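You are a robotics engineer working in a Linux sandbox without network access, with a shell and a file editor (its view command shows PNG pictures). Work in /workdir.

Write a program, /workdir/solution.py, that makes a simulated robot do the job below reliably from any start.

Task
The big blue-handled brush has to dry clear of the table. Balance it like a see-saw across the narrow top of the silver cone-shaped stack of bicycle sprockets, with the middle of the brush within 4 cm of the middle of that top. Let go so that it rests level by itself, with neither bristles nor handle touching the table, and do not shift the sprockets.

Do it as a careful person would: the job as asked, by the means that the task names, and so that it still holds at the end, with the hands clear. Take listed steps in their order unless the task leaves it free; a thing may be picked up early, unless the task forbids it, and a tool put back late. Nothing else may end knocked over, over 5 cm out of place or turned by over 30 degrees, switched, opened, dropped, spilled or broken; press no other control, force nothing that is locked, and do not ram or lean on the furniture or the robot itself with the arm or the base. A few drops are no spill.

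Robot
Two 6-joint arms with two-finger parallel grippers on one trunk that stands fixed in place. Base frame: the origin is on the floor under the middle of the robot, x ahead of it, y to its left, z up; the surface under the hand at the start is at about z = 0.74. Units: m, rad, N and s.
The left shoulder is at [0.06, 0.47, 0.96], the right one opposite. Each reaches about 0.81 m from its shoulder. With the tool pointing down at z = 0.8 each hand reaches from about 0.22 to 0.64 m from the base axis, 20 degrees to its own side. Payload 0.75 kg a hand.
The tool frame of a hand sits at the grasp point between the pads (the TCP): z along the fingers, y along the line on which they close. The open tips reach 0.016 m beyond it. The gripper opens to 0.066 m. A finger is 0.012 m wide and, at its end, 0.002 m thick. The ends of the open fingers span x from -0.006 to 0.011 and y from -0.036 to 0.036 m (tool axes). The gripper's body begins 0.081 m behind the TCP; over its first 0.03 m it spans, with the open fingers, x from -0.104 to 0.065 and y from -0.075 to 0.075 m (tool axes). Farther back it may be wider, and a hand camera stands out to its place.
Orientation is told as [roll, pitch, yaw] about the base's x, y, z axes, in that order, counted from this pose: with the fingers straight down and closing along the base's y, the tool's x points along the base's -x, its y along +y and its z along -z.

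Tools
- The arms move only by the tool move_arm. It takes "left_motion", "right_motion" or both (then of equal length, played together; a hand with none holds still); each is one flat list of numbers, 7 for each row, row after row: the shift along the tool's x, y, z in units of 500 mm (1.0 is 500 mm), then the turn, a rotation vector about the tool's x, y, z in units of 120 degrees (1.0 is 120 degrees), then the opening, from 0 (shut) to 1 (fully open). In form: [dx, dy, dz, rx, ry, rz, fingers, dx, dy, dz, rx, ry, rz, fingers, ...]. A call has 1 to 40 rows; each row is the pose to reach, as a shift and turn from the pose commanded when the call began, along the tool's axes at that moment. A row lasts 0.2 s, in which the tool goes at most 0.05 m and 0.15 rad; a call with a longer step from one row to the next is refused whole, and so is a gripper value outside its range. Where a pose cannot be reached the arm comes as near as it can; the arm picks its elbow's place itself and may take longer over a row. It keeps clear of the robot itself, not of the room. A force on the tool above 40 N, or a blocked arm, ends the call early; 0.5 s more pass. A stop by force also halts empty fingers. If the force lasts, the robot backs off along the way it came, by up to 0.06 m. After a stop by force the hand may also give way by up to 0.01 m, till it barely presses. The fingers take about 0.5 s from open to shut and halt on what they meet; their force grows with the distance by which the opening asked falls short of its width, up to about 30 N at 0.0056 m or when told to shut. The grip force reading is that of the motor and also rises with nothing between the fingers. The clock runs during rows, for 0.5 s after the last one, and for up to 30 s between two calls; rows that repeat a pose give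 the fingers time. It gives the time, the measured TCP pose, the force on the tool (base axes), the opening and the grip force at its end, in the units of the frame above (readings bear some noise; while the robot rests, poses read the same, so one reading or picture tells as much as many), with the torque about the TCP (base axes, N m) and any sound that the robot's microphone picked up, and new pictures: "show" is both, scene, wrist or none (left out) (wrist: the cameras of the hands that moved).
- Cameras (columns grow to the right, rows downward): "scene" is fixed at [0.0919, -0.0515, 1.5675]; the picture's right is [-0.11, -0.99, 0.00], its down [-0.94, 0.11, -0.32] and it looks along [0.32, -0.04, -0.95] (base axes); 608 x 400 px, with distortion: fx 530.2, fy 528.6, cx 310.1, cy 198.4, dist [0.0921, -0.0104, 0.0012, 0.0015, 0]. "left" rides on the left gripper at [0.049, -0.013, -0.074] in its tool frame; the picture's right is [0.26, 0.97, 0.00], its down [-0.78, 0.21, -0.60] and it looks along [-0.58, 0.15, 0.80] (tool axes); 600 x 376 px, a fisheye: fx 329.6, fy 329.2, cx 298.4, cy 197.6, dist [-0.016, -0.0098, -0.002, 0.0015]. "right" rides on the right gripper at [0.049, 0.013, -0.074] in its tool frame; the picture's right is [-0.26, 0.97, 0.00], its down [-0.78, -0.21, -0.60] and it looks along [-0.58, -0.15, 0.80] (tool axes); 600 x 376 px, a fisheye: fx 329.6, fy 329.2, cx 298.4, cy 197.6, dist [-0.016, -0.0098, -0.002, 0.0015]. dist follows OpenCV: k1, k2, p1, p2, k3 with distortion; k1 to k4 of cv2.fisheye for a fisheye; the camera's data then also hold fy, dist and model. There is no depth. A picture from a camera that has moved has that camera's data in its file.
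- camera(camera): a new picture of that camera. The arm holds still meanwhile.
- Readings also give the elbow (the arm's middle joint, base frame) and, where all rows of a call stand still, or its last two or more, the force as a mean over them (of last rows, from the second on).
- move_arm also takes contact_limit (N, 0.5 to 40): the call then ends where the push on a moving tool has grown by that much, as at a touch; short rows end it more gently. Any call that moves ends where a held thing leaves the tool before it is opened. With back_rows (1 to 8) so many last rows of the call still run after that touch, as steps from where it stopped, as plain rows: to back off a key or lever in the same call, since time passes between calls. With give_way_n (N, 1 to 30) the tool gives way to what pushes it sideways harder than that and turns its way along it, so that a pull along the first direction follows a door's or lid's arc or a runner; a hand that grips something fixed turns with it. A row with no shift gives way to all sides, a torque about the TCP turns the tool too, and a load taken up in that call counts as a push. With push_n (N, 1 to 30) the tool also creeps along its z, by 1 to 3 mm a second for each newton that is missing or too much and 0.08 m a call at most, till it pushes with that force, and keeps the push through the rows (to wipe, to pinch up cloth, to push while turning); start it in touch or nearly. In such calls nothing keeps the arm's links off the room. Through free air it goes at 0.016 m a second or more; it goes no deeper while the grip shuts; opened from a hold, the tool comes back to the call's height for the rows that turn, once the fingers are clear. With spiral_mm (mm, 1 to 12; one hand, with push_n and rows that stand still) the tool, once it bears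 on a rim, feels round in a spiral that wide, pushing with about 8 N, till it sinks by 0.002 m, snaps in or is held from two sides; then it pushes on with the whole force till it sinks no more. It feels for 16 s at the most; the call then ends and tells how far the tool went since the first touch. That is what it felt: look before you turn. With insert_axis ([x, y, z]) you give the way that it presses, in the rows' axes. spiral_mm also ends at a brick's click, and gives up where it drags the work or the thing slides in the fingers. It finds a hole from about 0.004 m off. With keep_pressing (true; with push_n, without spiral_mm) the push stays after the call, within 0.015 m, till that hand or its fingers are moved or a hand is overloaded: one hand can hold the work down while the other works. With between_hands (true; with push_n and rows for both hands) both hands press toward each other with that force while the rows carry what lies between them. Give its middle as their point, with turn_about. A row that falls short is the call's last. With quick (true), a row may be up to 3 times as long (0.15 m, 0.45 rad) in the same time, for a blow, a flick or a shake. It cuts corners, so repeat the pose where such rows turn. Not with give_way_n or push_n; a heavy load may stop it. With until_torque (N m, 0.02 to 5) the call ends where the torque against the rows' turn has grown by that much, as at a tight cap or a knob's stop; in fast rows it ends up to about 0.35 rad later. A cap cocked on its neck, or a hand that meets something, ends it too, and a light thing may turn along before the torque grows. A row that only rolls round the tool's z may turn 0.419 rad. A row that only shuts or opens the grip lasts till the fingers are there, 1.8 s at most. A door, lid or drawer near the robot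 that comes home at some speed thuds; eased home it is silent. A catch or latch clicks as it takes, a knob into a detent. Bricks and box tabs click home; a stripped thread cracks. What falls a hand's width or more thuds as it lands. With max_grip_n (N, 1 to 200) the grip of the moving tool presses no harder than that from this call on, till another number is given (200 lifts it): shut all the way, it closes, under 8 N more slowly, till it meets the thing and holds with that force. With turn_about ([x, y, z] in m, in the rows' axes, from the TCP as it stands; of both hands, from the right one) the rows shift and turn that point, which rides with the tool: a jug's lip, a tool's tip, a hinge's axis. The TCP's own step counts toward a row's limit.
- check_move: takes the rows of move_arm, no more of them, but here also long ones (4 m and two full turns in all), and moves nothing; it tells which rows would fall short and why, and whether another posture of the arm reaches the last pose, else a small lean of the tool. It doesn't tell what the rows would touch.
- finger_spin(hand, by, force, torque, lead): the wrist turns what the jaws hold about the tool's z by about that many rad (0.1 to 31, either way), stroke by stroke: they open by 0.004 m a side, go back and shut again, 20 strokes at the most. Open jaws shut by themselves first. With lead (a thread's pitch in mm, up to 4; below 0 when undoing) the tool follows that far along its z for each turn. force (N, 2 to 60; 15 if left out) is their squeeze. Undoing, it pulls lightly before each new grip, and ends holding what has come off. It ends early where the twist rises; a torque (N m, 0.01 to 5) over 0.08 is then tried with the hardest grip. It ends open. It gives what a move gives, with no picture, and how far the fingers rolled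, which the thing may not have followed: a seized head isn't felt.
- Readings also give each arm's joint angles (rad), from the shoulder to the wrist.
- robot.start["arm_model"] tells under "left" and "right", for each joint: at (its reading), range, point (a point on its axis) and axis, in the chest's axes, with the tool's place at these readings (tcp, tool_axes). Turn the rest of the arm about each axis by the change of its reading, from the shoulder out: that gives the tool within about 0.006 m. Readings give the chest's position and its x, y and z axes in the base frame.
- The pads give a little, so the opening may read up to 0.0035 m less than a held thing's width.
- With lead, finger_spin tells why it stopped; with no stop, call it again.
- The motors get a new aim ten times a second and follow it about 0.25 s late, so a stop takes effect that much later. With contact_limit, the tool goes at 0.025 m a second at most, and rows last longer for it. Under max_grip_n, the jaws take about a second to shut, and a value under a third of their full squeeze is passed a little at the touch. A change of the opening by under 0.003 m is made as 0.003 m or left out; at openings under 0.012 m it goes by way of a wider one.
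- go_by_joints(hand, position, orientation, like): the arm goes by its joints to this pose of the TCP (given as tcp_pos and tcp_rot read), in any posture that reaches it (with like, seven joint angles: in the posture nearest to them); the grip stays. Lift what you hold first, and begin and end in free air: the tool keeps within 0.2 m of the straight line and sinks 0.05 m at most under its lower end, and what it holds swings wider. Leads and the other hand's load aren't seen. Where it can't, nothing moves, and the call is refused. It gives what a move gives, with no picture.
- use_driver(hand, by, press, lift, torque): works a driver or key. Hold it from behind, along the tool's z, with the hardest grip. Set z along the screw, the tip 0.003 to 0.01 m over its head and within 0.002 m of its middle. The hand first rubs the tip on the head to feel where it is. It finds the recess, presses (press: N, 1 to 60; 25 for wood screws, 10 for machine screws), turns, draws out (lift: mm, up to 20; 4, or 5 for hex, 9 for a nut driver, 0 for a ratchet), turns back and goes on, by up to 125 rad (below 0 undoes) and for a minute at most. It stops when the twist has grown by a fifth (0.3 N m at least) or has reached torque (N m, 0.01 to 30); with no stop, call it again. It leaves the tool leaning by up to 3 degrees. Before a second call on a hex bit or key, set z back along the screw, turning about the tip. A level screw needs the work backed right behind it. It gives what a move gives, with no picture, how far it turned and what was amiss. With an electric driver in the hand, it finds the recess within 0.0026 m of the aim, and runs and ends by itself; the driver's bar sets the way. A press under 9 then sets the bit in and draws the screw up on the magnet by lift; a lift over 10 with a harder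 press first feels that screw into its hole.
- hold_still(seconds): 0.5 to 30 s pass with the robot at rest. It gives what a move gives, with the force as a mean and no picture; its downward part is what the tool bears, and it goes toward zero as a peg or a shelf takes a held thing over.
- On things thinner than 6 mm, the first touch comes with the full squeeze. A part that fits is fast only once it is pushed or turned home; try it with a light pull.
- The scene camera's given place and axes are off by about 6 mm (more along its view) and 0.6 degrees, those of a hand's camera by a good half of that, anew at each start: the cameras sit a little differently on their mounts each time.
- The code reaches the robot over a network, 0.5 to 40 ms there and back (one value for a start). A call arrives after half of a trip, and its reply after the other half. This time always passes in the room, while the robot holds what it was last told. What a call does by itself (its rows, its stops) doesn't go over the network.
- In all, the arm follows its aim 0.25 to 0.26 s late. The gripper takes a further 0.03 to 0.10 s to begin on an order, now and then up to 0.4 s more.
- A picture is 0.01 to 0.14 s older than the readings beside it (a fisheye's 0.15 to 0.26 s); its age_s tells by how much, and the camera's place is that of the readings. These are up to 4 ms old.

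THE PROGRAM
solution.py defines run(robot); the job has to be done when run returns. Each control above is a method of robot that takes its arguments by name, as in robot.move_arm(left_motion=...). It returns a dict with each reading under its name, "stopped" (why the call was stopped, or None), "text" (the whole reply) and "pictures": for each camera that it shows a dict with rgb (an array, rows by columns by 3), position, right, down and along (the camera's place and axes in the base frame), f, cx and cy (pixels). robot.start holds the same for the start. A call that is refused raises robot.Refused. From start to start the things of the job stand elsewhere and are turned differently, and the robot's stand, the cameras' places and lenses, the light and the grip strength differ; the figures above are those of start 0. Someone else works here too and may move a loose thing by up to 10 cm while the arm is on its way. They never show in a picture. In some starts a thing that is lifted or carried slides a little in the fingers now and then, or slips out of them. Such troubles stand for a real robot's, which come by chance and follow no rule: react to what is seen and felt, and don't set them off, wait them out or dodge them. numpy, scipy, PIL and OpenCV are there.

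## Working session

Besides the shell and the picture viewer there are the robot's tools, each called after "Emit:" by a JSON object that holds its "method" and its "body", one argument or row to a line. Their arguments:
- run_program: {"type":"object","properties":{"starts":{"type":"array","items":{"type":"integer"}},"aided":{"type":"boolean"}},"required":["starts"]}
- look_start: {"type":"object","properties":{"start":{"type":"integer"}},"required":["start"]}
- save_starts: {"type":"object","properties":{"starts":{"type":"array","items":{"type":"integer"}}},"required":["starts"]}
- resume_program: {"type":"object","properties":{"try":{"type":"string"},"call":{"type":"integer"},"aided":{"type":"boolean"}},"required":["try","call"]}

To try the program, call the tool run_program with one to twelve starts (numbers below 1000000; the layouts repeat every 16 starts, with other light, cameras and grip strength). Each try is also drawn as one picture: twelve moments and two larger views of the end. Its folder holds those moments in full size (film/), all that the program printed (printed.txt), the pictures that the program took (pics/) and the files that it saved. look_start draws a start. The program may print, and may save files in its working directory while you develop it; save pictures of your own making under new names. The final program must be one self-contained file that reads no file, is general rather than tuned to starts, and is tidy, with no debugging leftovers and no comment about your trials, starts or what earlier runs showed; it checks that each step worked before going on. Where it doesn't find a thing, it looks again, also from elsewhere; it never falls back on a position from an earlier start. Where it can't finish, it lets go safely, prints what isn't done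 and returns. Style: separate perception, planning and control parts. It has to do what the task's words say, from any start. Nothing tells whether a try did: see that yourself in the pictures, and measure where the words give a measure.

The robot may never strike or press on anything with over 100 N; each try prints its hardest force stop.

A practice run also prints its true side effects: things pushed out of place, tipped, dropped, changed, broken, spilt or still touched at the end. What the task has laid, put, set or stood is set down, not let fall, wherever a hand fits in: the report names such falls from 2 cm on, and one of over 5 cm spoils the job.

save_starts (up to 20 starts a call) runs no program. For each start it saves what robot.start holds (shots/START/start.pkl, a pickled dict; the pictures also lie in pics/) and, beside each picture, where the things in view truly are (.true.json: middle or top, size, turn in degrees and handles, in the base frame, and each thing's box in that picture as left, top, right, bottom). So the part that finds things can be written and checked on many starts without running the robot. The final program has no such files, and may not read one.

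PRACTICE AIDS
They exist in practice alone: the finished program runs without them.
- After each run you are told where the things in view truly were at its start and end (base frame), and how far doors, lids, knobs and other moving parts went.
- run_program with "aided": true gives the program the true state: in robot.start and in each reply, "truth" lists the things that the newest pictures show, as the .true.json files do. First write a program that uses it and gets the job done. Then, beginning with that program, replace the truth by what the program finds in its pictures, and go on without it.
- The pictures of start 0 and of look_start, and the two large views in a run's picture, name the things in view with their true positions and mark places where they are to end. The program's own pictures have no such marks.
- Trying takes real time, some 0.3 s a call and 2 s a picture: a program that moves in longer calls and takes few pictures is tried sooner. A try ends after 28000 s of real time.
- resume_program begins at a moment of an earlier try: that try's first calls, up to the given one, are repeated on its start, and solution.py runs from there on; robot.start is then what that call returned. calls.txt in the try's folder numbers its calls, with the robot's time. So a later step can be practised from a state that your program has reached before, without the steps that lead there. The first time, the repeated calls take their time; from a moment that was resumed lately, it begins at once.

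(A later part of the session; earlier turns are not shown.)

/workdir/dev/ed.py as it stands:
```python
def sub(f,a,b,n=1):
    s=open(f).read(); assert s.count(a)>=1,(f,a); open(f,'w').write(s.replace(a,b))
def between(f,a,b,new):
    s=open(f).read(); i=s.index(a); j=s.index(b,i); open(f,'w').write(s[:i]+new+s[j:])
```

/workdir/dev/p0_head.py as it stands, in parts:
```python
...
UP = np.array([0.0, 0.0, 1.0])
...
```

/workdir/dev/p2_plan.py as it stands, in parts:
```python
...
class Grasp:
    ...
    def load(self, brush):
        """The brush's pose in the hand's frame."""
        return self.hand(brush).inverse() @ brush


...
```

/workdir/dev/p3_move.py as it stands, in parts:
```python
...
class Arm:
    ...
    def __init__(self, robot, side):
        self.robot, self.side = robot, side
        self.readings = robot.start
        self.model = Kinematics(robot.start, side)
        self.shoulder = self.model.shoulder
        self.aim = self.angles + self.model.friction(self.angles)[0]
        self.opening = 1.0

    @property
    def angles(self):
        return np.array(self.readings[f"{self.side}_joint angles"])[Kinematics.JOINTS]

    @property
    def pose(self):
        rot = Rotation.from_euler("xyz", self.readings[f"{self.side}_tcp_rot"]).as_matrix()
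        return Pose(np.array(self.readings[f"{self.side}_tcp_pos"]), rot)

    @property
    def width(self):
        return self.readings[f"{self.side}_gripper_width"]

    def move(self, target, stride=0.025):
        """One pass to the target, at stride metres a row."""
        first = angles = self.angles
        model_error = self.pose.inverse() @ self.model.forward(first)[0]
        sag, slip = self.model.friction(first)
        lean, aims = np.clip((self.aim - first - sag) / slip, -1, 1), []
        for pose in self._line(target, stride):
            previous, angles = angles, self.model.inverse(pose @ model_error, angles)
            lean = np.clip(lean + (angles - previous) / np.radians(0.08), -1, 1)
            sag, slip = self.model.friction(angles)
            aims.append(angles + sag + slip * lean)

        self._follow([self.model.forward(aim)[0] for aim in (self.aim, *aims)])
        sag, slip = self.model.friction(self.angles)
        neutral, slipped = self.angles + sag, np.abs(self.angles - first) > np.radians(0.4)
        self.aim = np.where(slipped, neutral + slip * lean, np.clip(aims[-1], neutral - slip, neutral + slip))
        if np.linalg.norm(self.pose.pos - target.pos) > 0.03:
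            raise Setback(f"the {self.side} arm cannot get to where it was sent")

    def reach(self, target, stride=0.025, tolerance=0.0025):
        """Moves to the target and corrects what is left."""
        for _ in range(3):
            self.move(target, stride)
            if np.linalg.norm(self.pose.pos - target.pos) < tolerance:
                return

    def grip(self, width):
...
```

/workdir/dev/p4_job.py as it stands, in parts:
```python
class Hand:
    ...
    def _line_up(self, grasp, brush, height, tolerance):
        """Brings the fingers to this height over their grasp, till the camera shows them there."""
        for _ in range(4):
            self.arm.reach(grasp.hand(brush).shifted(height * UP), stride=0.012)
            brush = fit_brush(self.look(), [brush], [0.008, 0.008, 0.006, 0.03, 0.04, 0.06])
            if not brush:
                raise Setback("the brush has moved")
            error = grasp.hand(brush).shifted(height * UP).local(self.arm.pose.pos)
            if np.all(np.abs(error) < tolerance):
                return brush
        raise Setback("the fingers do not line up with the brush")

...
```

```bash
cd /workdir/dev; cat p1_see.py p1b_find.py; cat build.sh proxy.py drop.py rep.py frames.py tr.py
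```

```text
# ======================================================================================
# Perception
# ======================================================================================

BLUE, DARK, STEEL = range(3)  # what lies on the inner side of an outline
# Postures of the brush: its handle's height over the table, its pitch and its roll.
FLAT = [(0.009, 0.0, 0.0)]
PROPPED = [(0.041, 0.0, 0.0), (0.024, 0.3, 0.0), (0.05, -0.3, 0.0)]
ROLLED = [(0.02, 0.1, np.pi / 2), (0.02, 0.1, 0.7), (0.02, 0.1, -0.7)]
LEVEL_ROLL = 0.3  # up to which the brush counts as lying on its broad side
CELL = 0.002
GRID = np.stack(np.meshgrid(np.arange(0.1, 0.7, CELL), np.arange(-0.55, 0.55, CELL), 0.0, indexing="ij"), axis=-1)[:, :, 0]


def sample(image, pixels, outside=0.0):
    """The image's values at an array of (column, row) positions."""
    flat = np.asarray(pixels, np.float32).reshape(-1, pixels.shape[-2], 2)
    values = cv2.remap(image, flat, None, cv2.INTER_LINEAR, borderValue=outside)
    return values.reshape(pixels.shape[:-1])


class View:
    """A picture with its camera model and its colour cues, taken relative to the table's colour."""

    def __init__(self, picture):
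        axes = np.array([picture["right"], picture["down"], picture["along"]]).T
        self.camera = Pose(np.array(picture["position"], float), Rotation.from_matrix(axes).as_matrix())
        self.focal = np.array([picture["f"], picture.get("fy", picture["f"])])
        self.centre = np.array([picture["cx"], picture["cy"]])
        self.dist = np.array(picture.get("dist", np.zeros(5)))
        self.fisheye = picture.get("model") == "fisheye"

        rgb = cv2.GaussianBlur(picture["rgb"].astype(np.float32), (0, 0), 0.8) + 10
        light = rgb.mean(axis=2)
        table = np.median(rgb[light > 0.6 * np.percentile(light, 92)], axis=0)
        red, green, blue = np.moveaxis(rgb / table, 2, 0)
        self.light = light / table.mean()
        self.tint = np.log(blue / red)
        self.blue = ((self.tint > 0.65) & (blue > 1.35 * green)).astype(np.float32)
        disc = cv2.getStructuringElement(cv2.MORPH_ELLIPSE, (9, 9) if self.fisheye else (5, 5))
        without_cables = cv2.morphologyEx(self.light, cv2.MORPH_CLOSE, disc)
        self.cues = {BLUE: blue - red, DARK: -without_cables, STEEL: np.clip(self.tint, -0.15, 0.3)}
        self.visible = np.ones_like(light)

    def project(self, points):
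        local, k = self.camera.local(points), self.dist
        if self.fisheye:
            radius = np.maximum(np.hypot(local[..., 0], local[..., 1]), 1e-9)
            angle = np.minimum(np.arctan2(radius, local[..., 2]), 1.5)
            bent = angle * np.polyval([*k[3::-1], 1], angle ** 2)
            plane = local[..., :2] * (bent / radius)[..., None]
        else:
            x, y = np.moveaxis(np.clip(local[..., :2] / np.maximum(local[..., 2:], 1e-3), -1.5, 1.5), -1, 0)
            r2 = x * x + y * y
            gain = np.polyval([k[4], k[1], k[0], 1], r2)
            plane = np.stack([x * gain + 2 * k[2] * x * y + k[3] * (r2 + 2 * x * x),
                              y * gain + 2 * k[3] * x * y + k[2] * (r2 + 2 * y * y)], axis=-1)
        return plane * self.focal + self.centre

    def from_above(self, image, z):
        """The image as it falls on the cells of GRID, raised to height z."""
        return sample(image * self.visible, self.project(GRID + z * UP))

    def hide(self, points, margin):
        """Marks the convex patch over these points, widened by margin pixels, as not to be trusted."""
        hull = cv2.convexHull(np.round(self.project(points)).astype(np.int32))
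        cv2.fillConvexPoly(self.visible, hull, 0.0)
        cv2.polylines(self.visible, [hull], True, 0.0, 2 * margin)

    def hide_brush(self, brush):
        for start, end, width in ((HANDLE_X[0], -0.025, 0.015), (-0.025, HEAD_X[-1], HEAD_HALF_WIDTH[-1])):
            self.hide(brush.place(list(product((start, end), (-width, width), (-0.007, 0.007)))), 2)

    def find_edges(self, pixels, normals, kinds, reach, sheen):
        """Per outline point: the edge's offset along its normal, whether one was found, whether it can be seen.

        Edges are sought within reach pixels. The glossy handle may look pale up to sheen pixels from its edge.
        """
        steps = np.arange(-reach - 4, reach + 4.1, 0.5)
        lines = pixels[:, None] + steps[:, None] * normals[:, None]
        profiles = np.zeros(lines.shape[:2], np.float32)
        for kind in np.unique(kinds):
            profiles[kinds == kind] = sample(self.cues[kind], lines[kinds == kind])
        drop = cv2.filter2D(profiles, -1, np.array([[1, 2, 3, 3, 2, 0, -2, -3, -3, -2, -1]]) / 11.0)
        clear = cv2.erode(sample(self.visible, lines), np.ones((1, 11))) > 0.99
        peaks = clear & (drop == cv2.dilate(drop, np.ones((1, 3)))) & (np.abs(steps) <= reach)
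        score = drop * peaks * np.exp(-0.5 * (steps / (1.2 * reach)) ** 2)
        best = np.clip(score.argmax(axis=1), 1, len(steps) - 2)
        before, peak, after = (drop[np.arange(len(best)), best + i] for i in (-1, 0, 1))
        offsets = steps[best] + 0.25 * np.clip((before - after) / np.minimum(before - 2 * peak + after, -1e-6), -1, 1)

        sides = pixels[:, None] + (offsets[:, None] + [-3.0, 3.0, -3.0 - sheen])[..., None] * normals[:, None]
        blue, light, tint = (sample(image, sides).T for image in (self.blue, self.light, self.tint))
        matches = np.choose(kinds, [(blue[0] + blue[2] > 0.5) & (blue[1] < 0.5),
                                    (light[0] < 0.65) & (light[0] < 0.7 * light[1]) & (blue[0] + blue[1] < 0.5),
                                    (tint[0] > tint[1] + 0.05) & (tint[0] < 0.5) & (light[1] > 0.4)])
        dark_on_dark = (kinds == DARK) & (sample(self.light, pixels + 3 * normals) < 0.4)
        return offsets, matches & (score.max(axis=1) > 0.02), clear[:, len(steps) // 2] & ~dark_on_dark


def crease(points, kind, eye):
    """Outline along a sharp edge whose points, seen from the eye, run counter-clockwise round the thing."""
    normals = np.cross(np.gradient(points, axis=0), eye - points)
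    return points, unit(normals), np.full(len(points), kind)


def join(*parts):
    return tuple(np.concatenate(column) for column in zip(*parts))


def surface(x, width, thickness, squareness, count):
    """Points and normals of rings round the x axis: ellipses at squareness 2, nearer to rectangles above."""
    angle = np.linspace(-np.pi / 2, 1.5 * np.pi, count, endpoint=False)
    across = np.stack([np.cos(angle), np.sin(angle)])
    y, z = across / np.linalg.norm(across, squareness, axis=0)
    points = np.stack(np.broadcast_arrays(np.c_[x], np.outer(width, y), np.outer(thickness, z)), axis=-1)
    return points, unit(np.cross(np.gradient(points, axis=1), np.gradient(points, axis=0)))


def brush_surfaces():
    """The handle, the bristles and the head's three cross-sections."""
    x = np.r_[np.linspace(-0.1095, -0.103, 7), np.linspace(-0.1, HEAD_X[0] - 0.003, 44)]
    width = PchipInterpolator(HANDLE_X, HANDLE_HALF_WIDTH)(x)
    handle = surface(x, width, np.minimum(HANDLE_HALF_THICKNESS, 0.55 * width + 0.001), 2, 120)
    x = np.linspace(0.062, 0.104, 14)
    bristles = surface(x, HEAD_HALF_WIDTH[-1], BRISTLE_HALF_THICKNESS, 3, 120)
    return handle, bristles, surface(np.array(HEAD_X), HEAD_HALF_WIDTH, HEAD_HALF_THICKNESS, 3, 48)


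HANDLE, BRISTLES, SECTIONS = brush_surfaces()


def contour(points, normals, kind, eye):
    """Outline along which the sight from the eye grazes a smooth surface."""
    facing = np.sum(normals * (eye - points), axis=-1) > 0
    grazing = facing != np.roll(facing, 1, axis=1)
    return points[grazing], normals[grazing], np.full(grazing.sum(), kind)


def brush_outline(eye):
    """Points, outward normals and kinds of the brush's outline as seen from the eye (brush frame)."""
    parts = [contour(*HANDLE, BLUE, eye), contour(*BRISTLES, DARK, eye)]
    for ring, normals, kind, way in zip(*SECTIONS, (BLUE, DARK, DARK), (-1, 1, -1)):
        middle = np.sum(unit(ring * [0, 1, 1]) * unit(eye * [0, 1, 1]), axis=1) > 0.2
        facing = np.sum(normals * unit((eye - ring) * [0, 1, 1]), axis=1) > 0.5
        parts.append([column[(middle & facing)[::way]] for column in crease(ring[::way], kind, eye)])
    return join(*parts)


def circle(radius, z, count):
    angle = np.linspace(0, 2 * np.pi, count, endpoint=False)
    return np.stack([radius * np.cos(angle), radius * np.sin(angle), np.full(count, z)], axis=-1)


def stack_outline(eye):
    """The bore's rim and that part of the largest sprocket which the cone does not hide."""
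    rim = circle(STACK_RADIUS, -STACK_RIM_DEPTH, 90)
    slope = unit(rim * [1, 1, 0]) * STACK_RIM_DEPTH + UP * (STACK_RADIUS - TOP_RADIUS)
    shown = np.sum(unit(slope) * unit(eye - rim), axis=1) > 0.05
    return join([column[shown] for column in crease(rim, STEEL, eye)], crease(circle(BORE_RADIUS, 0, 30), DARK, eye))


def finger_edge(side, opening):
    return (FINGER_EDGE + [0, opening / 2, 0]) * [1, side, 1]


def fingertip_outline(opening, eye):
    """The inner and outer edges of both fingers near their tips (hand frame)."""
    parts = []
    for side in (1, -1):
        inner_base, inner_tip, outer_tip, outer_base = finger_edge(side, opening)
        for start, end in ((inner_base, inner_tip), (outer_tip, outer_base)):
            parts.append(crease(np.linspace(start, end, 18)[1:-1][::-side], DARK, eye))
    return join(*parts)


@dataclass
class Fit:
    """A fitted pose, the share of the outline in view that it explains, and how many points those are."""
    pose: Pose
    support: float
    count: int


def fit_outline(view, outline, guess, spread, reaches, noise=0.0004):
    """Moves the guess till its outline lies on edges. Its spread is in m and rad: along it, across it and upright."""
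    level = Pose.at(guess.pos, guess.yaw)

    def posed(change):
        return level @ Pose(change[:3], turn(change[3:]) @ level.rot.T @ guess.rot)

    change, prior = np.zeros(6), np.diag(1 / np.square(spread))
    for reach in reaches:
        pose = posed(change)
        points, outward, kinds = outline(pose.local(view.camera.pos))
        pixels = view.project(pose.place(points))
        normals = unit(view.project(pose.place(points + 1e-4 * outward)) - pixels)
        scale = view.focal[0] / np.linalg.norm(pose.pos - view.camera.pos)
        reach_px = max(3, round(reach * scale))
        offsets, found, in_view = view.find_edges(pixels, normals, kinds, reach_px, 0.002 * scale)
        slopes = np.stack([np.sum((view.project(posed(change + step).place(points)) - pixels) * normals, axis=1)
                           for step in 1e-4 * np.eye(6)], axis=1) / 1e-4
        sigma = 0.5 + noise * scale
        step, misfit = np.zeros(6), offsets
        for tolerance in np.geomspace(reach_px, max(sigma, reach_px / 5), 5):
            weighted = slopes.T * found / (1 + (misfit / tolerance) ** 2) ** 2 / (2 * sigma) ** 2
            step = np.linalg.solve(weighted @ slopes + prior, weighted @ offsets - prior @ change)
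            misfit = offsets - slopes @ step
        change = change + step
    agree = found & (np.abs(misfit) < 2 * sigma)
    return Fit(posed(change), agree.sum() / max((in_view | agree).sum(), 1), int(agree.sum()))



def best_fit(fits, least_support, least_count):
    """The pose of the fit that explains its outline best, or None if none is convincing."""
    fits = [fit for fit in fits if fit.support > least_support and fit.count >= least_count]
    return max(fits, key=lambda fit: fit.count * fit.support ** 3).pose if fits else None


def fit_brush(view, guesses, spread):
    """The best fit, turned upper side up. Rolled guesses get more freedom, so they have to explain more."""
    fits = []
    for guess in guesses:
        rolled = abs(guess.roll) > LEVEL_ROLL
        freedom = np.maximum(spread, rolled * np.array([0, 0, 0.005, 0.25, 0.12, 0]))
        fit = fit_outline(view, brush_outline, guess, freedom, (0.016, 0.010, 0.006, 0.004, 0.003))
        upright = fit.pose @ Pose.at(np.zeros(3), roll=np.pi * (fit.pose.rot[2, 2] < 0))
        fits.append(Fit(upright, fit.support, fit.count * (0.8 if rolled else 1.0)))
    return best_fit(fits, 0.6, 35)


def fit_stack(view, guesses, spread, least_count):
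    reaches = (0.014, 0.009, 0.006, 0.004)
    fits = [fit_outline(view, stack_outline, guess, spread, reaches, noise=0.0008) for guess in guesses]
    return best_fit(fits, 0.66, least_count)


def handle_patches(view, z):
    """Middle and direction of each blue patch that could be the handle, if that lies at height z."""
    blue = (view.from_above(view.blue, z) > 0.5).astype(np.uint8)
    _, labels, stats, _ = cv2.connectedComponentsWithStats(blue)
    areas = stats[:, cv2.CC_STAT_AREA] * CELL ** 2
    for label in np.flatnonzero((areas > 0.0006) & (areas < 0.007)):
        points = GRID[labels == label]
        axis = np.linalg.eigh(np.cov(points.T))[1][:, -1]
        yield points.mean(axis=0) + z * UP, np.arctan2(axis[1], axis[0])


def find_brush(view, postures, expected=()):
    """Searches the whole view for the brush in these postures, and at the poses where it is expected."""
    guesses = [Pose.at(middle, yaw, pitch, roll) @ Pose.at([-HANDLE_MIDDLE_X, 0, 0])
               for height, pitch, roll in postures
               for middle, heading in handle_patches(view, TABLE_Z + height)
               for yaw in (heading, heading + np.pi)]
    loose = [0.008, 0.05, 0.08] if view.fisheye else [0.002, 0.01, 0.01]
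    return fit_brush(view, [*guesses, *expected], [0.02, 0.02, *loose, 0.2])


def find_stack(view):
    """Searches the whole view for a steel-coloured disc of the stack's size with table around it."""
    steel = (view.tint > 0.09) * (view.tint < 0.5) * np.clip(0.5 + view.light, 0, 1)
    table = (view.tint < 0.09) * np.clip(2 * view.light, 0, 1)
    seen, steel, table = (view.from_above(image, TABLE_Z + STACK_HEIGHT - STACK_RIM_DEPTH)
                          for image in (view.visible, steel, table))
    radius = np.hypot(*np.mgrid[-40:41, -40:41]) * CELL / STACK_RADIUS
    score = 1.0
    for image, zone in ((steel, radius < 0.95), (table, (radius > 1.05) & (radius < 1.3))):
        cover, share_seen = (cv2.filter2D(layer, -1, zone / zone.sum()) for layer in (image, seen))
        score = score * cover / (share_seen + 0.1)
    peaks = np.argwhere((score == cv2.dilate(score, np.ones((15, 15)))) & (score > 0.1))
    peaks = sorted(map(tuple, peaks), key=lambda peak: -score[peak])[:6]
    loose = [0.006, 0.04, 0.04] if view.fisheye else [0.002, 0.01, 0.01]
    guesses = [Pose.at(GRID[peak] + (TABLE_Z + STACK_HEIGHT) * UP) for peak in peaks]
    return fit_stack(view, guesses, [0.02, 0.02, *loose, 0.001], 26)


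def find_things(view):
    """The brush and the stack, each None if it is not seen. The brush counts as raised only if it lies over the stack."""
    lying, propped = find_brush(view, FLAT + ROLLED), find_brush(view, PROPPED)
    if propped or lying:
        view.hide_brush(propped or lying)
    stack = find_stack(view)
    if stack and propped and np.all(np.abs(propped.local(stack.pos)[:2]) < [0.13, 0.05]):
        return propped, stack
    return lying or propped, stack


class HandEye:
    """Makes views of a hand camera's pictures. The fingertips in them tell how the camera truly sits."""

    def __init__(self):
        self.offset, self.count = np.zeros(3), 32

    def view(self, picture, hand, opening):
        view = View(picture)
        if opening > FULL_OPENING - 0.002:
            fit = fit_outline(view, partial(fingertip_outline, opening), hand,
                              [0.003] * 3 + [0.001] * 3, (0.008, 0.008, 0.005, 0.003))
            if fit.count > self.count:
                self.offset, self.count = hand.local(fit.pose.pos), fit.count
        view.camera = view.camera.shifted(-hand.rot @ self.offset)
        for side in (1, -1):
            edge = finger_edge(side, opening)
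            view.hide(hand.place(np.vstack([edge, 1.9 * edge[[0, 3]] - 0.9 * edge[[1, 2]]])), 5)
        return view


class Scene:
    """Where the brush and the stack are, and how much bare table there is round each point."""

    def __init__(self, view, brush, stack):
        self.brush, self.stack = brush, stack
        bare = sample(((view.light > 0.5) & (np.abs(view.tint) < 0.35)).astype(np.float32),
                      view.project(GRID + TABLE_Z * UP)) > 0.5
        if brush:
            x, y, _ = np.moveaxis(brush.local(GRID + brush.pos[2] * UP), -1, 0)
            covered = (np.abs(x) < 0.12) & (np.abs(y) < 0.037)
            bare = bare[tuple(distance_transform_edt(covered, return_indices=True)[1])]
        if stack:
            bare &= np.linalg.norm((GRID - stack.pos)[..., :2], axis=-1) > STACK_RADIUS
        self.bare_distance = distance_transform_edt(bare).astype(np.float32) * CELL

    def room(self, points):
        """The distance from each point to the nearest other thing or to the table's edge."""
        cells = (points - GRID[0, 0])[..., 1::-1] / CELL
        return sample(self.bare_distance, cells.reshape(-1, 2)).reshape(points.shape[:-1])
cd /workdir/dev; cat p0_head.py p1_see.py p1b_find.py p2_plan.py p3_move.py p4_job.py $@ > ../solution.py; python3 -c "import sys; sys.path.insert(0,'..'); sys.dont_write_bytecode=True; import solution"


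# ---------------- development only ----------------
import pickle as _pickle, sys as _sys
class _Proxy:
    def __init__(s,r): s.r=r; s.start=r.start; s.Refused=r.Refused; s.log=[('start',{},r.start)]
    def __getattr__(s,n):
        def f(**k):
            fr=_sys._getframe(1); names=[]
            while fr and fr.f_code.co_name!='run': names.append(fr.f_code.co_name); fr=fr.f_back
            r=getattr(s.r,n)(**k); s.log.append((n+':'+'/'.join(x for x in names[::-1] if x not in('_send','_follow')),k,r)); return r
        return f
_run=run; _best=best_fit; _move=Arm.move; _pick=Hand.pick
def _note(n,**k): PROXY.log.append(('note:'+n,k,{}))
def best_fit(fits,*a):
    p=_best(fits,*a); f=next((f for f in fits if f.pose is p),None) or max(fits,key=lambda f:f.count,default=None)
    _note(_sys._getframe(1).f_code.co_name,by=_sys._getframe(2).f_code.co_name,ok=p is not None,fit=f and (f.pose.pos,f.pose.rot,float(f.support),f.count)); return p
def _mv(s,t,stride=0.025):
    _note('target',side=s.side,pos=t.pos,rot=t.rot); return _move(s,t,stride)
def _pk(s,g,b):
    _note('grasp',side=s.arm.side,g=(g.x,g.way,g.tilt,g.lean),offset=s.eye.offset,support=s.eye.count); return _pick(s,g,b)
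Arm.move=_mv; Hand.pick=_pk
def run(robot):
    global PROXY
    robot.start.setdefault('arm_model',{'left': {'at': [0.83549, 0.62919, 0.0, 1.03707, 0.00157, 1.48859, 0.83252], 'range': [[-3.05433, 3.05433], [-1.81514, 1.22173], [0.0, 0.0], [0.03491, 3.10669], [-3.05433, 3.05433], [-1.8326, 2.19911], [-3.05433, 3.05433]], 'point': [[0.06, 0.47, -0.048], [0.06, 0.47, 0.0], [0.06, 0.47, 0.0], [0.2107, 0.3034, 0.2075], [0.3443, 0.1557, 0.1885], [0.4111, 0.0819, 0.179], [0.41, 0.0828, 0.0742]], 'axis': [[0.0, 0.0, -1.0], [0.7416, 0.6708, 0.0], [0.0, 0.0, 0.0], [0.7416, 0.6708, 0.0], [-0.6678, 0.7382, 0.0952], [0.7415, 0.6709, -0.0016], [0.01, -0.0087, 0.9999]], 'slides': [False, False, False, False, False, False, False], 'tcp': [0.4091, 0.0836, -0.0208], 'tool_axes': [[-1.0, 0.002, 0.0092], [0.0021, 1.0, 0.0087], [-0.0092, 0.0087, -0.9999]]}, 'right': {'at': [0.72047, 0.19268, 0.0, 1.58581, -0.00087, 1.37288, 0.71803], 'range': [[-3.05433, 3.05433], [-1.81514, 1.22173], [0.0, 0.0], [0.03491, 3.10669], [-3.05433, 3.05433], [-1.8326, 2.19911], [-3.05433, 3.05433]], 'point': [[0.06, -0.47, -0.048], [0.06, -0.47, 0.0], [0.06, -0.47, 0.0], [0.1471, -0.3935, 0.283], [0.2942, -0.2644, 0.2418], [0.3677, -0.1999, 0.2212], [0.367, -0.2006, 0.1164]], 'axis': [[0.0, 0.0, 1.0], [-0.6598, 0.7515, 0.0], [0.0, 0.0, 0.0], [-0.6598, 0.7515, 0.0], [0.7353, 0.6456, -0.2062], [-0.6599, 0.7514, -0.0008], [-0.0068, -0.0071, -1.0]], 'slides': [False, False, False, False, False, False, False], 'tcp': [0.3664, -0.2013, 0.0214], 'tool_axes': [[-1.0, -0.0018, 0.006], [-0.0018, 1.0, -0.007], [-0.006, -0.0071, -1.0]]}})
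    PROXY=_Proxy(robot)
    try: _run(PROXY)
    finally: _pickle.dump(PROXY.log,open('log.pkl','wb'))

_balance=Hand.balance; DROPS=[1]
def _bal(s,yaw,stack):
    if not DROPS: return _balance(s,yaw,stack)
    DROPS.pop(); rng=np.random.default_rng(int(PROXY.start['pictures']['scene']['rgb'].sum()))
    stack=s._find_stack(holding(balanced_pose(stack,yaw),s.load),stack)
    off=[rng.uniform(-0.07,0.07),rng.choice([-1,1])*rng.uniform(0.015,0.055),0]
    s.travel(within_reach(s.shoulder,holding(balanced_pose(stack,yaw)@Pose.at(off),s.load)))
    s.load=None; s.arm.grip(FULL_OPENING); raise Setback(f'test drop {np.round(off,3)}')
Hand.balance=_bal
import sys,pickle; from dbg import *; from data import *
S=load(); np.set_printoptions(precision=1,suppress=True,linewidth=220)
def rep(run,level=1,pics=False):
    L=pickle.load(open(f'/workdir/runs/{run}/log.pkl','rb')); T={}; ims=[]; tgt=None; im=None; last=L[0][2]; side='right'; off={'left':np.zeros(3),'right':np.zeros(3)}; print('==',run)
    eyes={s:S.HandEye() for s in off}; cam=None; call=0
    for j,(n,k,r) in enumerate(L):
        if not n.startswith('note') and j: call+=1
        if 'left_tcp_pos' in r: last=r
        for t in r.get('truth') or []: T[t['name']]=t
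        if n=='note:target': tgt=k; side=k['side']
        if n=='note:grasp': print(' GRASP',k['side'],k['g'],k['offset']*1000,round(k['support'],2))
        if r.get('stopped'): print(call,'STOP',n,r['stopped'])
        if n.startswith('move_arm') and level>1 and not r.get('pictures'):
            print(call,' ',n[9:],r['t'],(np.array(r[side+'_tcp_pos'])-tgt['pos'])*1000,'z',r[side+'_tcp_pos'][2],'F',r[side+'_force'],'w',r[side+'_gripper_width'])
        for c,p in (r.get('pictures') or {}).items():
            if j==0: continue
            cam=c; tag=n.split(':')[1].replace('/look/picture','').replace('advance/',''); first=True
            if pics:
                v=S.View(p) if c=='scene' else eyes[c].view(p,tool(S,last,c),last[c+'_gripper_width'])
                im=cv2.cvtColor(p['rgb'],cv2.COLOR_RGB2BGR).copy(); ims.append(im); cv2.putText(im,f'{call} {tag}',(5,20),0,0.6,(0,255,255),2)
        if n in('note:fit_brush','note:fit_stack'):
            s=f"{call:3d} {tag[:22]:22s} {n[9:]} "+('ok ' if k['ok'] else 'NO ')
            if k['fit']:
                P=S.Pose(*k['fit'][:2]); s+=f"{k['fit'][2]:.2f} {int(k['fit'][3]):3d} "
                if pics: draw(S,im,v,S.brush_outline if 'brush' in n else S.stack_outline,P,(0,255,0) if k['ok'] else (0,0,255))
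                if 'brush' in n:
                    B=P; s+=f"p {np.degrees(P.pitch):.0f} r {np.degrees(P.roll):.0f} "
                    if cam!='scene': s+=f"hand@{P.local(tool(S,last,cam).place(-S.TIP_LENGTH*S.UP))*1000} "
                    if T: tb=true_brush(S,T); s+=f"err {(P.pos-tb.pos)*1000} true z {tb.pos[2]} p {np.degrees(tb.pitch):.0f} t {T['degreasing brush']['tilt']}"
                else:
                    s+=f"rel {B.local(P.pos)*1000} z {P.pos[2]:.3f} "
                    if T: s+=f"true {true_brush(S,T).local(true_stack(S,T).pos)*1000}"
            if level: print(s)
    if pics:
        for i in range(0,len(ims),12): mosaic(ims[i:i+12],3,f'/workdir/pics/r{i//12}.png',0.9)
if __name__=='__main__':
    for r in sys.argv[2:]: rep(r,int(sys.argv[1][0]),'p' in sys.argv[1])
import sys; from rep import *
import rep as R
def frames(specs,n=3,scale=0.9):
    out=[]
    for run,calls in specs:
        keep=[]; R.mosaic=lambda ims,*a: keep.extend(ims); R.rep(run,0,True)
        L=pickle.load(open(f'/workdir/runs/{run}/log.pkl','rb')); L=[x for x in L[1:] if not x[0].startswith('note')]
        idx=[i+1 for i,x in enumerate(L) for c in (x[2].get('pictures') or {})]
        out+=[keep[idx.index(c)] for c in calls]
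    mosaic(out,n,'/workdir/pics/m.png',scale)
if __name__=='__main__':
    frames([(a.split(':')[0],list(map(int,a.split(':')[1].split(',')))) for a in sys.argv[1:]])
import sys; from data import *; from dbg import *
S=load(); np.set_printoptions(precision=3,suppress=True,linewidth=200)
for run in sys.argv[1:]:
    L=pickle.load(open(f'/workdir/runs/{run}/log.pkl','rb')); prev={}; c=0; print('==',run)
    for j,(n,k,r) in enumerate(L):
        if n=='note:grasp': print('   GRASP',k['side'],k['g'])
        if n.startswith('note'): continue
        c+=j>0
        for t in r.get('truth') or []:
            if t['name'] in('degreasing brush','freewheel'):
                p=np.array(t['centre'])
                if p[2]<0.785 and (t['name'] not in prev or np.linalg.norm(prev[t['name']]-p)>0.008): print(c,n[-40:],t['name'][:5],p,t['yaw'],r['t']); prev[t['name']]=p
```

```bash
cd /workdir/dev; ls /workdir; ls /workdir/tries 2>/dev/null | tail; python3 rep.py 2 015_start8 | head -120
```

```text
dev
pics
runs
shots
solution.py
start0
== 015_start8
  1 survey                 brush ok 0.98 132 p 2 r 28 err [ 0.2  2.6 12.1] true z 0.755 p 4 t 25
  1 survey                 brush ok 0.92 153 p 0 r -0 err [-0.1 -1.3 25. ] true z 0.755 p 4 t 25
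  1 survey                 stack ok 0.98  88 rel [36.5 68.3 -5.7] z 0.774 true [42.2 64.6 16.4]
2   advance/inspect/travel/_mv/move 110.5 [4.3 4.6 3.3] z 0.8921 F [-5.9, 11.2, -1.0] w 0.066
  3 inspect                brush ok 1.00 134 p 3 r 20 hand@[-54.4  52.  103. ] err [-8.7 -2.5 10.3] true z 0.755 p 4 t 25
  3 inspect                stack ok 1.00  91 rel [43.3 64.7 -9.8] z 0.781 true [42.2 64.6 16.4]
 GRASP left (-0.033, 1, -0.26, -0.24) [-1.4  2.5 -3.7] 40
4   advance/_pk/pick/travel/_mv/move 112.7 [ 2.1 -1.4 -0.8] z 0.8392 F [-6.6, 9.3, 2.2] w 0.066
5   advance/_pk/pick/grip 114.2 [ 2.4 -3.2 -1.9] z 0.8381 F [-3.9, 4.7, 3.2] w 0.036
6   advance/_pk/pick/_line_up/reach/_mv/move 115.5 [-0.8 -1.1  1.9] z 0.8025 F [1.3, -2.9, 5.6] w 0.036
  7 _pk/pick/_line_up      brush ok 0.96 100 p 5 r 19 hand@[-30.8   2.4  26.6] err [-3.3 -1.5  8.6] true z 0.755 p 4 t 25
8   advance/_pk/pick/_line_up/reach/_mv/move 117.0 [ 0.2 -0.  -0.2] z 0.7979 F [1.6, -2.7, 5.9] w 0.036
  9 _pk/pick/_line_up      brush ok 0.96  85 p 4 r 20 hand@[-31.    7.3  19.8] err [-3.2 -1.   8.8] true z 0.755 p 4 t 25
10   advance/_pk/pick/_line_up/reach/_mv/move 118.8 [1.8 0.7 1.9] z 0.7724 F [-2.9, 2.2, 6.1] w 0.036
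11   advance/_pk/pick/_line_up/reach/_mv/move 119.6 [ 0.6  0.6 -1.1] z 0.7694 F [-3.4, 6.9, 5.2] w 0.036
 12 _pk/pick/_line_up      brush ok 0.98  64 p 4 r 21 hand@[-32.5  -3.2  -7.3] err [-2.6  0.7  8.9] true z 0.755 p 4 t 25
13   advance/_pk/pick/grip 121.8 [-0.  -0.  -1.3] z 0.7692 F [-1.3, 2.7, 9.5] w 0.0177
 14 _pk/pick/_check_load   brush ok 0.89  40 p 5 r 21 hand@[-32.1  -2.7  -8. ] err [-3.   1.6  9.3] true z 0.756 p 4 t 28
15 STOP move_arm:advance/_pk/pick/travel/_mv/move stopped in row 5 (left hand): the held thing left the tool; the commanded pose is now the measured one
15   advance/_pk/pick/travel/_mv/move 124.5 [ -1.9   0.9 -23. ] z 0.8078 F [1.1, -2.7, -0.6] w 0.0
16   survey/step_aside/grip 125.8 [ -1.9   1.  -23.1] z 0.8077 F [1.1, -2.2, -0.2] w 0.0
17   survey/step_aside/travel/_mv/move 126.9 [-0.2  0.4 -2.5] z 0.8375 F [-0.5, 0.5, -10.0] w 0.0
18   survey/step_aside/travel/grip 128.6 [ 0.2 -0.2 -1.4] z 0.8386 F [0.2, 0.4, -9.0] w 0.066
19   survey/step_aside/travel/_mv/move 132.3 [-1.7  0.7  1.2] z 0.9312 F [1.4, -0.4, -9.3] w 0.066
 20 survey                 brush ok 0.87 135 p -0 r 0 err [1.1 5.7 1.5] true z 0.748 p -0 t 0
 20 survey                 brush ok 0.88 136 p 0 r 0 err [ 0.4 -2.1 32. ] true z 0.748 p -0 t 0
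 20 survey                 stack ok 0.97 116 rel [ 3.3 96.7 -5.3] z 0.775 true [ 9.7 96.2 26. ]
21   advance/inspect/travel/_mv/move 137.5 [-1.6  1.1 -0.4] z 0.8708 F [-5.5, 11.6, -0.4] w 0.066
 22 inspect                brush ok 1.00 163 p 1 r 0 hand@[-62.5   2.3 103.9] err [-5.5 -1.6  4.2] true z 0.748 p -0 t 0
 22 inspect                stack ok 1.00  75 rel [10.8 94.1 23.5] z 0.776 true [ 9.7 96.2 26. ]
 GRASP left (-0.033, 1, 0.26, -0.24) [-3.2 -0.3  2.7] 43
23   advance/_pk/pick/travel/_mv/move 140.3 [2.  0.2 0.6] z 0.8406 F [1.7, -1.9, 6.2] w 0.066
24   advance/_pk/pick/grip 141.8 [ 2.4 -0.5  0. ] z 0.84 F [0.6, -1.2, 4.9] w 0.036
25   advance/_pk/pick/_line_up/reach/_mv/move 143.3 [-0.9 -0.7 -1.8] z 0.7869 F [2.7, -1.6, 5.7] w 0.036
 26 _pk/pick/_line_up      brush ok 0.99  99 p 1 r 0 hand@[-30.1  -6.7  21. ] err [ 0.7 -0.8  3.3] true z 0.748 p -0 t 0
27   advance/_pk/pick/_line_up/reach/_mv/move 144.8 [-0.1  0.1 -1.2] z 0.7862 F [-7.9, 6.4, 3.5] w 0.036
 28 _pk/pick/_line_up      brush ok 0.98 114 p 2 r 0 hand@[-32.    0.2  21.3] err [ 0.9 -0.4  2.8] true z 0.748 p -0 t 0
29   advance/_pk/pick/_line_up/reach/_mv/move 146.6 [0.1 0.3 4.1] z 0.763 F [-0.6, 3.0, 20.5] w 0.0345
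30   advance/_pk/pick/_line_up/reach/_mv/move 147.3 [0.5 0.2 3.9] z 0.7628 F [-2.7, 12.8, 29.1] w 0.0336
31 STOP move_arm:advance/_pk/pick/_line_up/reach/_mv/move stopped in row 1 (left hand): the force on the tool passed its limit at 48 N (the readings are from after the stop); the commanded pose is now the measured one
31   advance/_pk/pick/_line_up/reach/_mv/move 148.3 [0.3 0.3 4. ] z 0.7629 F [1.1, -0.1, 9.1] w 0.0342
32   survey/step_aside/travel/_mv/move 150.2 [-0.8  1.2 -2.8] z 0.8372 F [-0.9, -1.1, -10.8] w 0.036
33   survey/step_aside/travel/grip 152.2 [-0.2  1.3 -1.1] z 0.8389 F [3.1, -3.2, -8.1] w 0.066
34   survey/step_aside/travel/_mv/move 156.7 [-1.5  0.7  0.5] z 0.9305 F [-10.4, 0.3, -3.1] w 0.066
 35 survey                 brush ok 0.89 138 p -0 r 0 err [1.1 5.7 1.5] true z 0.748 p -0 t 0
 35 survey                 brush ok 0.90 138 p 0 r 0 err [ 0.4 -2.1 32. ] true z 0.748 p -0 t 0
 35 survey                 stack ok 0.96 115 rel [ 3.3 96.7 -5.3] z 0.775 true [ 9.7 96.2 26. ]
36   advance/inspect/travel/_mv/move 161.8 [ 3.8 -0.7  1.9] z 0.8732 F [-5.2, 11.0, 0.0] w 0.066
 37 inspect                brush ok 1.00 161 p 1 r -0 hand@[-59.9   7.2 107.1] err [-5.8 -0.4  3.4] true z 0.748 p -0 t 0
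 37 inspect                stack ok 1.00  82 rel [10.8 94.  24.4] z 0.775 true [ 9.7 96.2 26. ]
 GRASP left (-0.033, 1, 0.0, -0.24) [-3.2 -0.3  2.7] 43
38   advance/_pk/pick/travel/_mv/move 164.2 [0.4 0.8 1.3] z 0.8413 F [-7.0, 8.5, 3.2] w 0.066
39   advance/_pk/pick/grip 165.9 [ 0.8 -0.4  1.1] z 0.8411 F [-7.7, 9.0, 1.2] w 0.036
40   advance/_pk/pick/_line_up/reach/_mv/move 167.5 [-1.4 -1.7 -0.4] z 0.788 F [0.3, -0.8, 5.9] w 0.036
 41 _pk/pick/_line_up      brush ok 0.94 107 p 2 r -0 hand@[-31.3  -6.5  21.5] err [-1.  -1.5  2.7] true z 0.748 p -0 t 0
42   advance/_pk/pick/_line_up/reach/_mv/move 169.1 [ 0.6  1.3 -0.6] z 0.7867 F [-5.2, 7.0, 3.8] w 0.036
 43 _pk/pick/_line_up      brush ok 0.91 116 p 2 r -0 hand@[-33.6   0.5  21.4] err [-0.7 -1.   2.9] true z 0.748 p -0 t 0
44   advance/_pk/pick/_line_up/reach/_mv/move 171.0 [ 0.8 -1.2  1.5] z 0.7609 F [0.3, 1.7, 11.4] w 0.0357
 45 _pk/pick/_line_up      brush ok 0.96 107 p 2 r -1 hand@[-31.8   1.2  -3.6] err [-0.6 -0.8  2. ] true z 0.748 p -0 t 0
46   advance/_pk/pick/grip 173.2 [ 0.8 -1.3  0.7] z 0.7601 F [1.0, 0.7, 10.7] w 0.0225
 47 _pk/pick/_check_load   brush ok 0.96  81 p 2 r 0 hand@[-31.9  -2.2  -4.2] err [ 0.  -0.4  1.8] true z 0.748 p -0 t 2
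48   advance/_pk/pick/travel/_mv/move 175.8 [ 0.  -0.9 -4.6] z 0.818 F [-0.9, -0.5, -9.9] w 0.0225
49   advance/_pk/pick/travel/_mv/move 176.5 [ 0.1 -0.4  0.8] z 0.8234 F [9.0, -11.2, -6.9] w 0.0225
 50 _pk/pick/_check_load   brush ok 0.96  76 p 2 r 0 hand@[-31.1  -2.1  -5.2] err [-0.1  1.2  3. ] true z 0.811 p -0 t 2
51   advance/balance/_find_stack/travel/_mv/move 179.1 [-2.9  1.7  1.1] z 0.82 F [-7.8, 10.3, 3.3] w 0.0225
 52 balance/_find_stack/_c brush ok 0.97  78 p 0 r 0 hand@[-30.8  -2.8  -5. ] err [-2.4  1.2  3.6] true z 0.806 p -1 t 3
 52 balance/_find_stack/_c stack ok 0.97  64 rel [-43.4  44.8 -33.4] z 0.776 true [-47.8  46.8 -32.8]
53   advance/balance/reach/_mv/move 181.7 [ 2.3 -1.3  0.1] z 0.8154 F [10.7, -11.9, -7.1] w 0.0225
54   advance/balance/reach/_mv/move 182.4 [ 0.2  0.7 -1.2] z 0.8141 F [10.2, -11.5, -6.3] w 0.0225
 55 balance/_check_load    brush ok 0.98  80 p -0 r -0 hand@[-31.2  -2.9  -4.6] err [-1.4  1.   3. ] true z 0.8 p -2 t 4
 55 balance/_check_load    stack ok 0.85  22 rel [  4.4  -1.  -26.4] z 0.777 true [  0.3  -0.8 -26. ]
56   advance/balance/reach/_mv/move 184.2 [ 0.7 -1.1  3. ] z 0.805 F [1.7, -2.9, 4.7] w 0.0225
57   advance/balance/reach/_mv/move 184.9 [-1.1 -0.  -0.6] z 0.8014 F [-1.8, 1.5, 4.3] w 0.0225
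 58 balance/_check_load    brush ok 0.98  79 p -1 r -0 hand@[-30.6  -2.9  -4.6] err [-1.5  1.7  2.7] true z 0.787 p -2 t 3
 58 balance/_check_load    stack ok 0.87  20 rel [  6.6   0.8 -12.8] z 0.777 true [  2.3   1.1 -12.9]
59   advance/balance/_let_go/_mv/move 186.7 [ 0.7 -0.4  1.5] z 0.7948 F [0.1, -0.7, 6.6] w 0.0225
60   advance/balance/_let_go/_open/grip 188.4 [0.9 0.1 0.2] z 0.7935 F [-0.5, -0.2, 6.0] w 0.0426
61   advance/balance/_let_go/_open/_mv/move 189.9 [ 1.   1.6 -2.5] z 0.825 F [-0.4, -1.6, -9.3] w 0.0426
62   advance/inspect/travel/_mv/move 190.8 [ 0.5 -0.1  0.8] z 0.8408 F [-0.6, 0.3, -9.2] w 0.0426
63   advance/inspect/travel/grip 192.3 [ 1.1 -1.   3.8] z 0.8438 F [-1.5, 2.0, -7.2] w 0.0657
64   advance/inspect/travel/_mv/move 193.6 [ 0.3 -1.9  0.8] z 0.9065 F [-7.7, 11.5, -1.2] w 0.0657
 65 inspect                brush ok 0.99 163 p 3 r -1 hand@[-49.3   0.9 105.6] err [-7.  -4.4  7.2] true z 0.782 p 4 t 2
 65 inspect                stack ok 0.98  44 rel [  3.5  -2.4 -10. ] z 0.779 true [ 0.6 -1.9 -8.1]
66   survey/step_aside/travel/_mv/move 197.0 [ 0.4 -1.8  2.6] z 0.9326 F [12.6, -0.3, -0.8] w 0.0657
 67 survey                 brush ok 0.88 119 p -3 r 0 err [  1.2   8.9 -12.9] true z 0.782 p 4 t 2
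 67 survey                 brush ok 0.94 158 p -0 r 0 err [-0.2  5.4 -0.2] true z 0.782 p 4 t 2
 67 survey                 stack ok 0.80  39 rel [ 2.6 -4.  -7.7] z 0.774 true [ 0.6 -1.9 -8.1]
```

```bash
cd /workdir/dev; cat > f1.py <<'E'
import pickle,glob,numpy as np,collections
d=collections.defaultdict(list)
for f in sorted(glob.glob('/workdir/runs/01[2-6]*/log.pkl')):
    L=pickle.load(open(f,'rb')); side=None
    for n,k,r in L:
        if n=='note:target': side=k['side']; tgt=k
        if n.startswith('move_arm') and 'move' in n.split('/')[-1] and side:
            z=r[side+'_tcp_pos'][2]; key=n.split(':')[1].replace('advance/','').replace('_pk/','').replace('/_mv/move','')
            if '_line_up' in key: key+=' low' if z<0.775 else ' high'
            d[key].append((r[side+'_force'][2],(z-tgt['pos'][2])*1000))
for k,v in d.items():
    v=np.array(v); print(f'{k:45s}',len(v),np.percentile(v[:,0],[0,50,90,98,100]).round(1),np.percentile(v[:,1],[0,50,90,100]).round(1))
E
python3 f1.py; python3 rep.py 2 016_start23 | head -40
```

```text
survey/step_aside/travel                      147 [-12.1  -4.3   1.3   5.7   7.4] [-33.2  -0.1   2.2   5.2]
inspect/travel                                94 [-11.3  -1.    1.8   2.7   2.7] [-4.7  0.4  7.2 35. ]
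pick/travel                                   120 [-12.9  -6.4   5.5   7.1   8.6] [-28.5   0.1   1.8   4.9]
pick/_line_up/reach high                      106 [-9.7  4.2  5.9  9.  11.2] [-4.7 -0.4  1.6  4.5]
pick/_line_up/reach low                       48 [-9.5  5.4  6.9 21.  29.1] [-2.3  0.5  2.6  5.2]
balance/travel                                35 [-7.7  0.9  2.1  2.3  2.4] [-2.8  0.7  2.6  4.2]
balance/reach                                 34 [-7.1  1.8  4.8  6.3  6.7] [-2.2  0.5  1.8  3.4]
balance/_let_go                               22 [-11.1   4.   11.3  12.8  13.6] [-6.7  1.1  3.5  4.6]
lay/travel                                    16 [-11.2   1.    2.2   2.5   2.6] [-0.7  2.6  4.2  6.2]
lay/reach                                     14 [-8.5  4.3  5.4  5.6  5.7] [-1.8  0.4  2.5  2.8]
lay/_let_go                                   18 [-10.4   5.6  11.2  12.7  12.8] [-11.7   0.3   5.7   9. ]
survey/search/travel                          90 [-7.9 -5.4  1.5  2.7  2.9] [-4.6 -0.5  1.9  3.7]
survey/search/step_aside/travel               18 [-0.1  1.   1.6  1.7  1.7] [-2.5  0.9  3.1  4. ]
give_up/step_aside/travel                     5 [-10.3  -7.8  -4.9  -3.6  -3.3] [-24.7  -1.4   0.1   0.4]
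give_up/put_back/travel                       2 [0.6 1.  1.2 1.3 1.3] [-1.5 -1.2 -1.  -0.9]
give_up/put_back/_let_go                      2 [-9.3  3.7 14.1 16.2 16.7] [-3.7 -0.4  2.2  2.9]
_bal/_find_stack/travel                       9 [-10.5  -0.1   1.9   2.2   2.3] [-2.3  1.2  2.9  3. ]
_bal/travel                                   6 [-7.4 -2.9  2.3  3.2  3.4] [-2.5 -0.6  0.3  0.5]
_bal/balance/_find_stack/travel               5 [-7.5 -5.6  0.8  1.   1.1] [-21.4   0.4  11.2  17.2]
_bal/balance/reach                            13 [-8.  -5.3  4.6  6.1  6.6] [-3.7  0.1  3.7 19.5]
_bal/balance/_let_go                          4 [5.4 5.8 7.7 8.3 8.5] [0.3 2.4 2.8 2.9]
_bal/balance/_let_go/_open                    4 [-8.4 -7.8 -6.8 -6.6 -6.5] [-4.2 -2.7 -1.4 -1. ]
lay/_let_go/_open                             2 [-8.7 -8.6 -8.6 -8.6 -8.6] [-4.3 -2.3 -0.7 -0.3]
balance/_find_stack/travel                    2 [-6.9 -1.8  2.3  3.1  3.3] [0.5 0.8 1.  1.1]
balance/_let_go/_open                         2 [-9.3 -9.1 -8.9 -8.9 -8.9] [-4.1 -3.3 -2.6 -2.5]
== 016_start23
  1 survey                 brush ok 0.90 144 p -0 r -0 err [ 6.4 11.1  1.8] true z 0.748 p -0 t 0
  1 survey                 brush ok 0.90 146 p 0 r 0 err [ 4.9  3.9 32. ] true z 0.748 p -0 t 0
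  1 survey                 stack ok 0.97 104 rel [ 9.5 87.  -5.5] z 0.775 true [14.6 86.4 26. ]
2   advance/inspect/travel/_mv/move 58.7 [ 5.  -0.3 -0.7] z 0.8709 F [-7.6, 11.4, 1.8] w 0.0659
  3 inspect                brush ok 0.99 166 p -2 r -1 hand@[-52.9  12.6  93.8] err [-0.  17.2 12.2] true z 0.748 p -0 t 0
  3 inspect                stack ok 0.92  66 rel [18.4 85.5 20.3] z 0.779 true [14.6 86.4 26. ]
 GRASP left (-0.033, 1, 0.26, -0.24) [0. 0. 0.] 32
4   advance/_pk/pick/travel/_mv/move 61.5 [ 2.8 -4.6  3. ] z 0.843 F [1.7, -1.7, 8.6] w 0.0659
5   advance/_pk/pick/grip 63.0 [ 2.2 -4.   2.5] z 0.8425 F [0.5, 0.3, 6.7] w 0.036
6   advance/_pk/pick/_line_up/reach/_mv/move 64.4 [-0.7  0.3  0. ] z 0.7984 F [4.4, -2.8, 6.8] w 0.036
  7 _pk/pick/_line_up      brush ok 0.93 128 p -1 r -2 hand@[-39.2  -0.9  21.8] err [-2.  11.5 12.6] true z 0.748 p -0 t 0
8   advance/_pk/pick/_line_up/reach/_mv/move 66.3 [-1.   1.5 -1.6] z 0.7685 F [-7.3, 7.5, 7.5] w 0.036
  9 _pk/pick/_line_up      brush ok 0.85 113 p -0 r -2 hand@[-34.8  -1.9  -7.9] err [-0.8 10.6 12.9] true z 0.748 p -0 t 0
10   advance/_pk/pick/grip 68.6 [ 0.   0.1 -1.7] z 0.7684 F [-7.8, 9.0, 14.1] w 0.0227
 11 _pk/pick/_check_load   brush ok 0.99  95 p 1 r -2 hand@[-33.9   2.5  -8.2] err [-1.2 11.6 13.1] true z 0.749 p 1 t 5
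12 STOP move_arm:advance/_pk/pick/travel/_mv/move stopped in row 3 (left hand): the held thing left the tool; the commanded pose is now the measured one
12   advance/_pk/pick/travel/_mv/move 70.9 [ -0.5  -0.1 -28.5] z 0.7887 F [1.0, -0.6, 0.6] w 0.0
13   survey/step_aside/grip 72.3 [ -0.5  -0.1 -28.6] z 0.7886 F [0.8, 0.7, 1.2] w 0.0
14   survey/step_aside/travel/_mv/move 73.8 [-1.9  1.  -3.2] z 0.8368 F [-1.3, 1.7, -12.1] w 0.0
15   survey/step_aside/travel/grip 76.0 [-1.4  0.8 -2.3] z 0.8377 F [0.1, 0.1, 3.1] w 0.0659
16   survey/step_aside/travel/_mv/move 80.5 [-1.4  1.3  2.4] z 0.9324 F [-11.1, -0.9, -4.3] w 0.0659
 17 survey                 brush ok 0.94 152 p -0 r 0 err [ 6.1 10.7  1.8] true z 0.748 p -0 t 0
 17 survey                 brush ok 0.93 150 p 0 r 0 err [ 4.9  3.6 32. ] true z 0.748 p -0 t 0
 17 survey                 stack ok 0.96 108 rel [21.6 93.6 -5.4] z 0.775 true [26.6 92.5 26. ]
 18 survey                 brush ok 0.93 149 p -0 r 0 err [ 6.2 10.7  1.8] true z 0.748 p -0 t 0
 18 survey                 brush ok 0.92 147 p 0 r -0 err [ 4.9  3.6 32. ] true z 0.748 p -0 t 0
 18 survey                 stack ok 0.96 108 rel [21.7 93.6 -5.4] z 0.775 true [26.6 92.5 26. ]
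 19 survey                 brush ok 0.94 149 p -0 r 0 err [ 6.2 10.7  1.8] true z 0.748 p -0 t 0
 19 survey                 brush ok 0.93 149 p 0 r 0 err [ 4.9  3.6 32. ] true z 0.748 p -0 t 0
 19 survey                 stack ok 0.96 108 rel [21.7 93.6 -5.3] z 0.775 true [26.6 92.5 26. ]
 20 survey                 brush ok 0.93 149 p -0 r 0 err [ 6.2 10.8  1.8] true z 0.748 p -0 t 0
 20 survey                 brush ok 0.93 150 p 0 r 0 err [ 4.9  3.6 32. ] true z 0.748 p -0 t 0
 20 survey                 stack ok 0.96 108 rel [21.7 93.5 -5.4] z 0.775 true [26.6 92.5 26. ]
 21 survey                 brush ok 0.92 147 p -0 r 0 err [ 6.2 10.8  1.8] true z 0.748 p -0 t 0
 21 survey                 brush ok 0.94 150 p 0 r 0 err [ 4.9  3.6 31.9] true z 0.748 p -0 t 0
 21 survey                 stack ok 0.96 108 rel [21.6 93.6 -5.3] z 0.775 true [26.6 92.5 26. ]
 22 survey                 brush ok 0.94 149 p -0 r 0 err [ 6.2 10.8  1.8] true z 0.748 p -0 t 0
 22 survey                 brush ok 0.94 149 p 0 r 0 err [ 4.9  3.7 32. ] true z 0.748 p -0 t 0
 22 survey                 stack ok 0.95 109 rel [21.6 93.6 -5.4] z 0.775 true [26.6 92.5 26. ]
```

```bash
cd /workdir/dev; cat > /tmp/e.py <<'E'
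import sys; sys.path.insert(0,'/workdir/dev')
from ed import *
sub('p3_move.py','''    def move(self, target, stride=0.025):
''','''    @property
    def is_pressing(self):
        """Whether the hand is pushed up harder than the joints' friction can account for."""
        return self.readings[f"{self.side}_force"][2] > 15

    def move(self, target, stride=0.025):
''')
sub('p3_move.py','''        """Moves to the target and corrects what is left."""''','''        """Moves to the target and corrects what is left, unless the hand has come down on something."""''')
sub('p3_move.py','''< tolerance:
                return
''','''< tolerance or self.is_pressing:
                return
''')
sub('p4_job.py','''            if np.all(np.abs(error) < tolerance):
                return brush
''','''            if np.all(np.abs(error) < np.add(tolerance, 0.003 * self.arm.is_pressing * UP)):
                return brush
            if self.arm.is_pressing:
                break
''')
E
python3 /tmp/e.py; bash build.sh proxy.py
```

```text
(no output)
```

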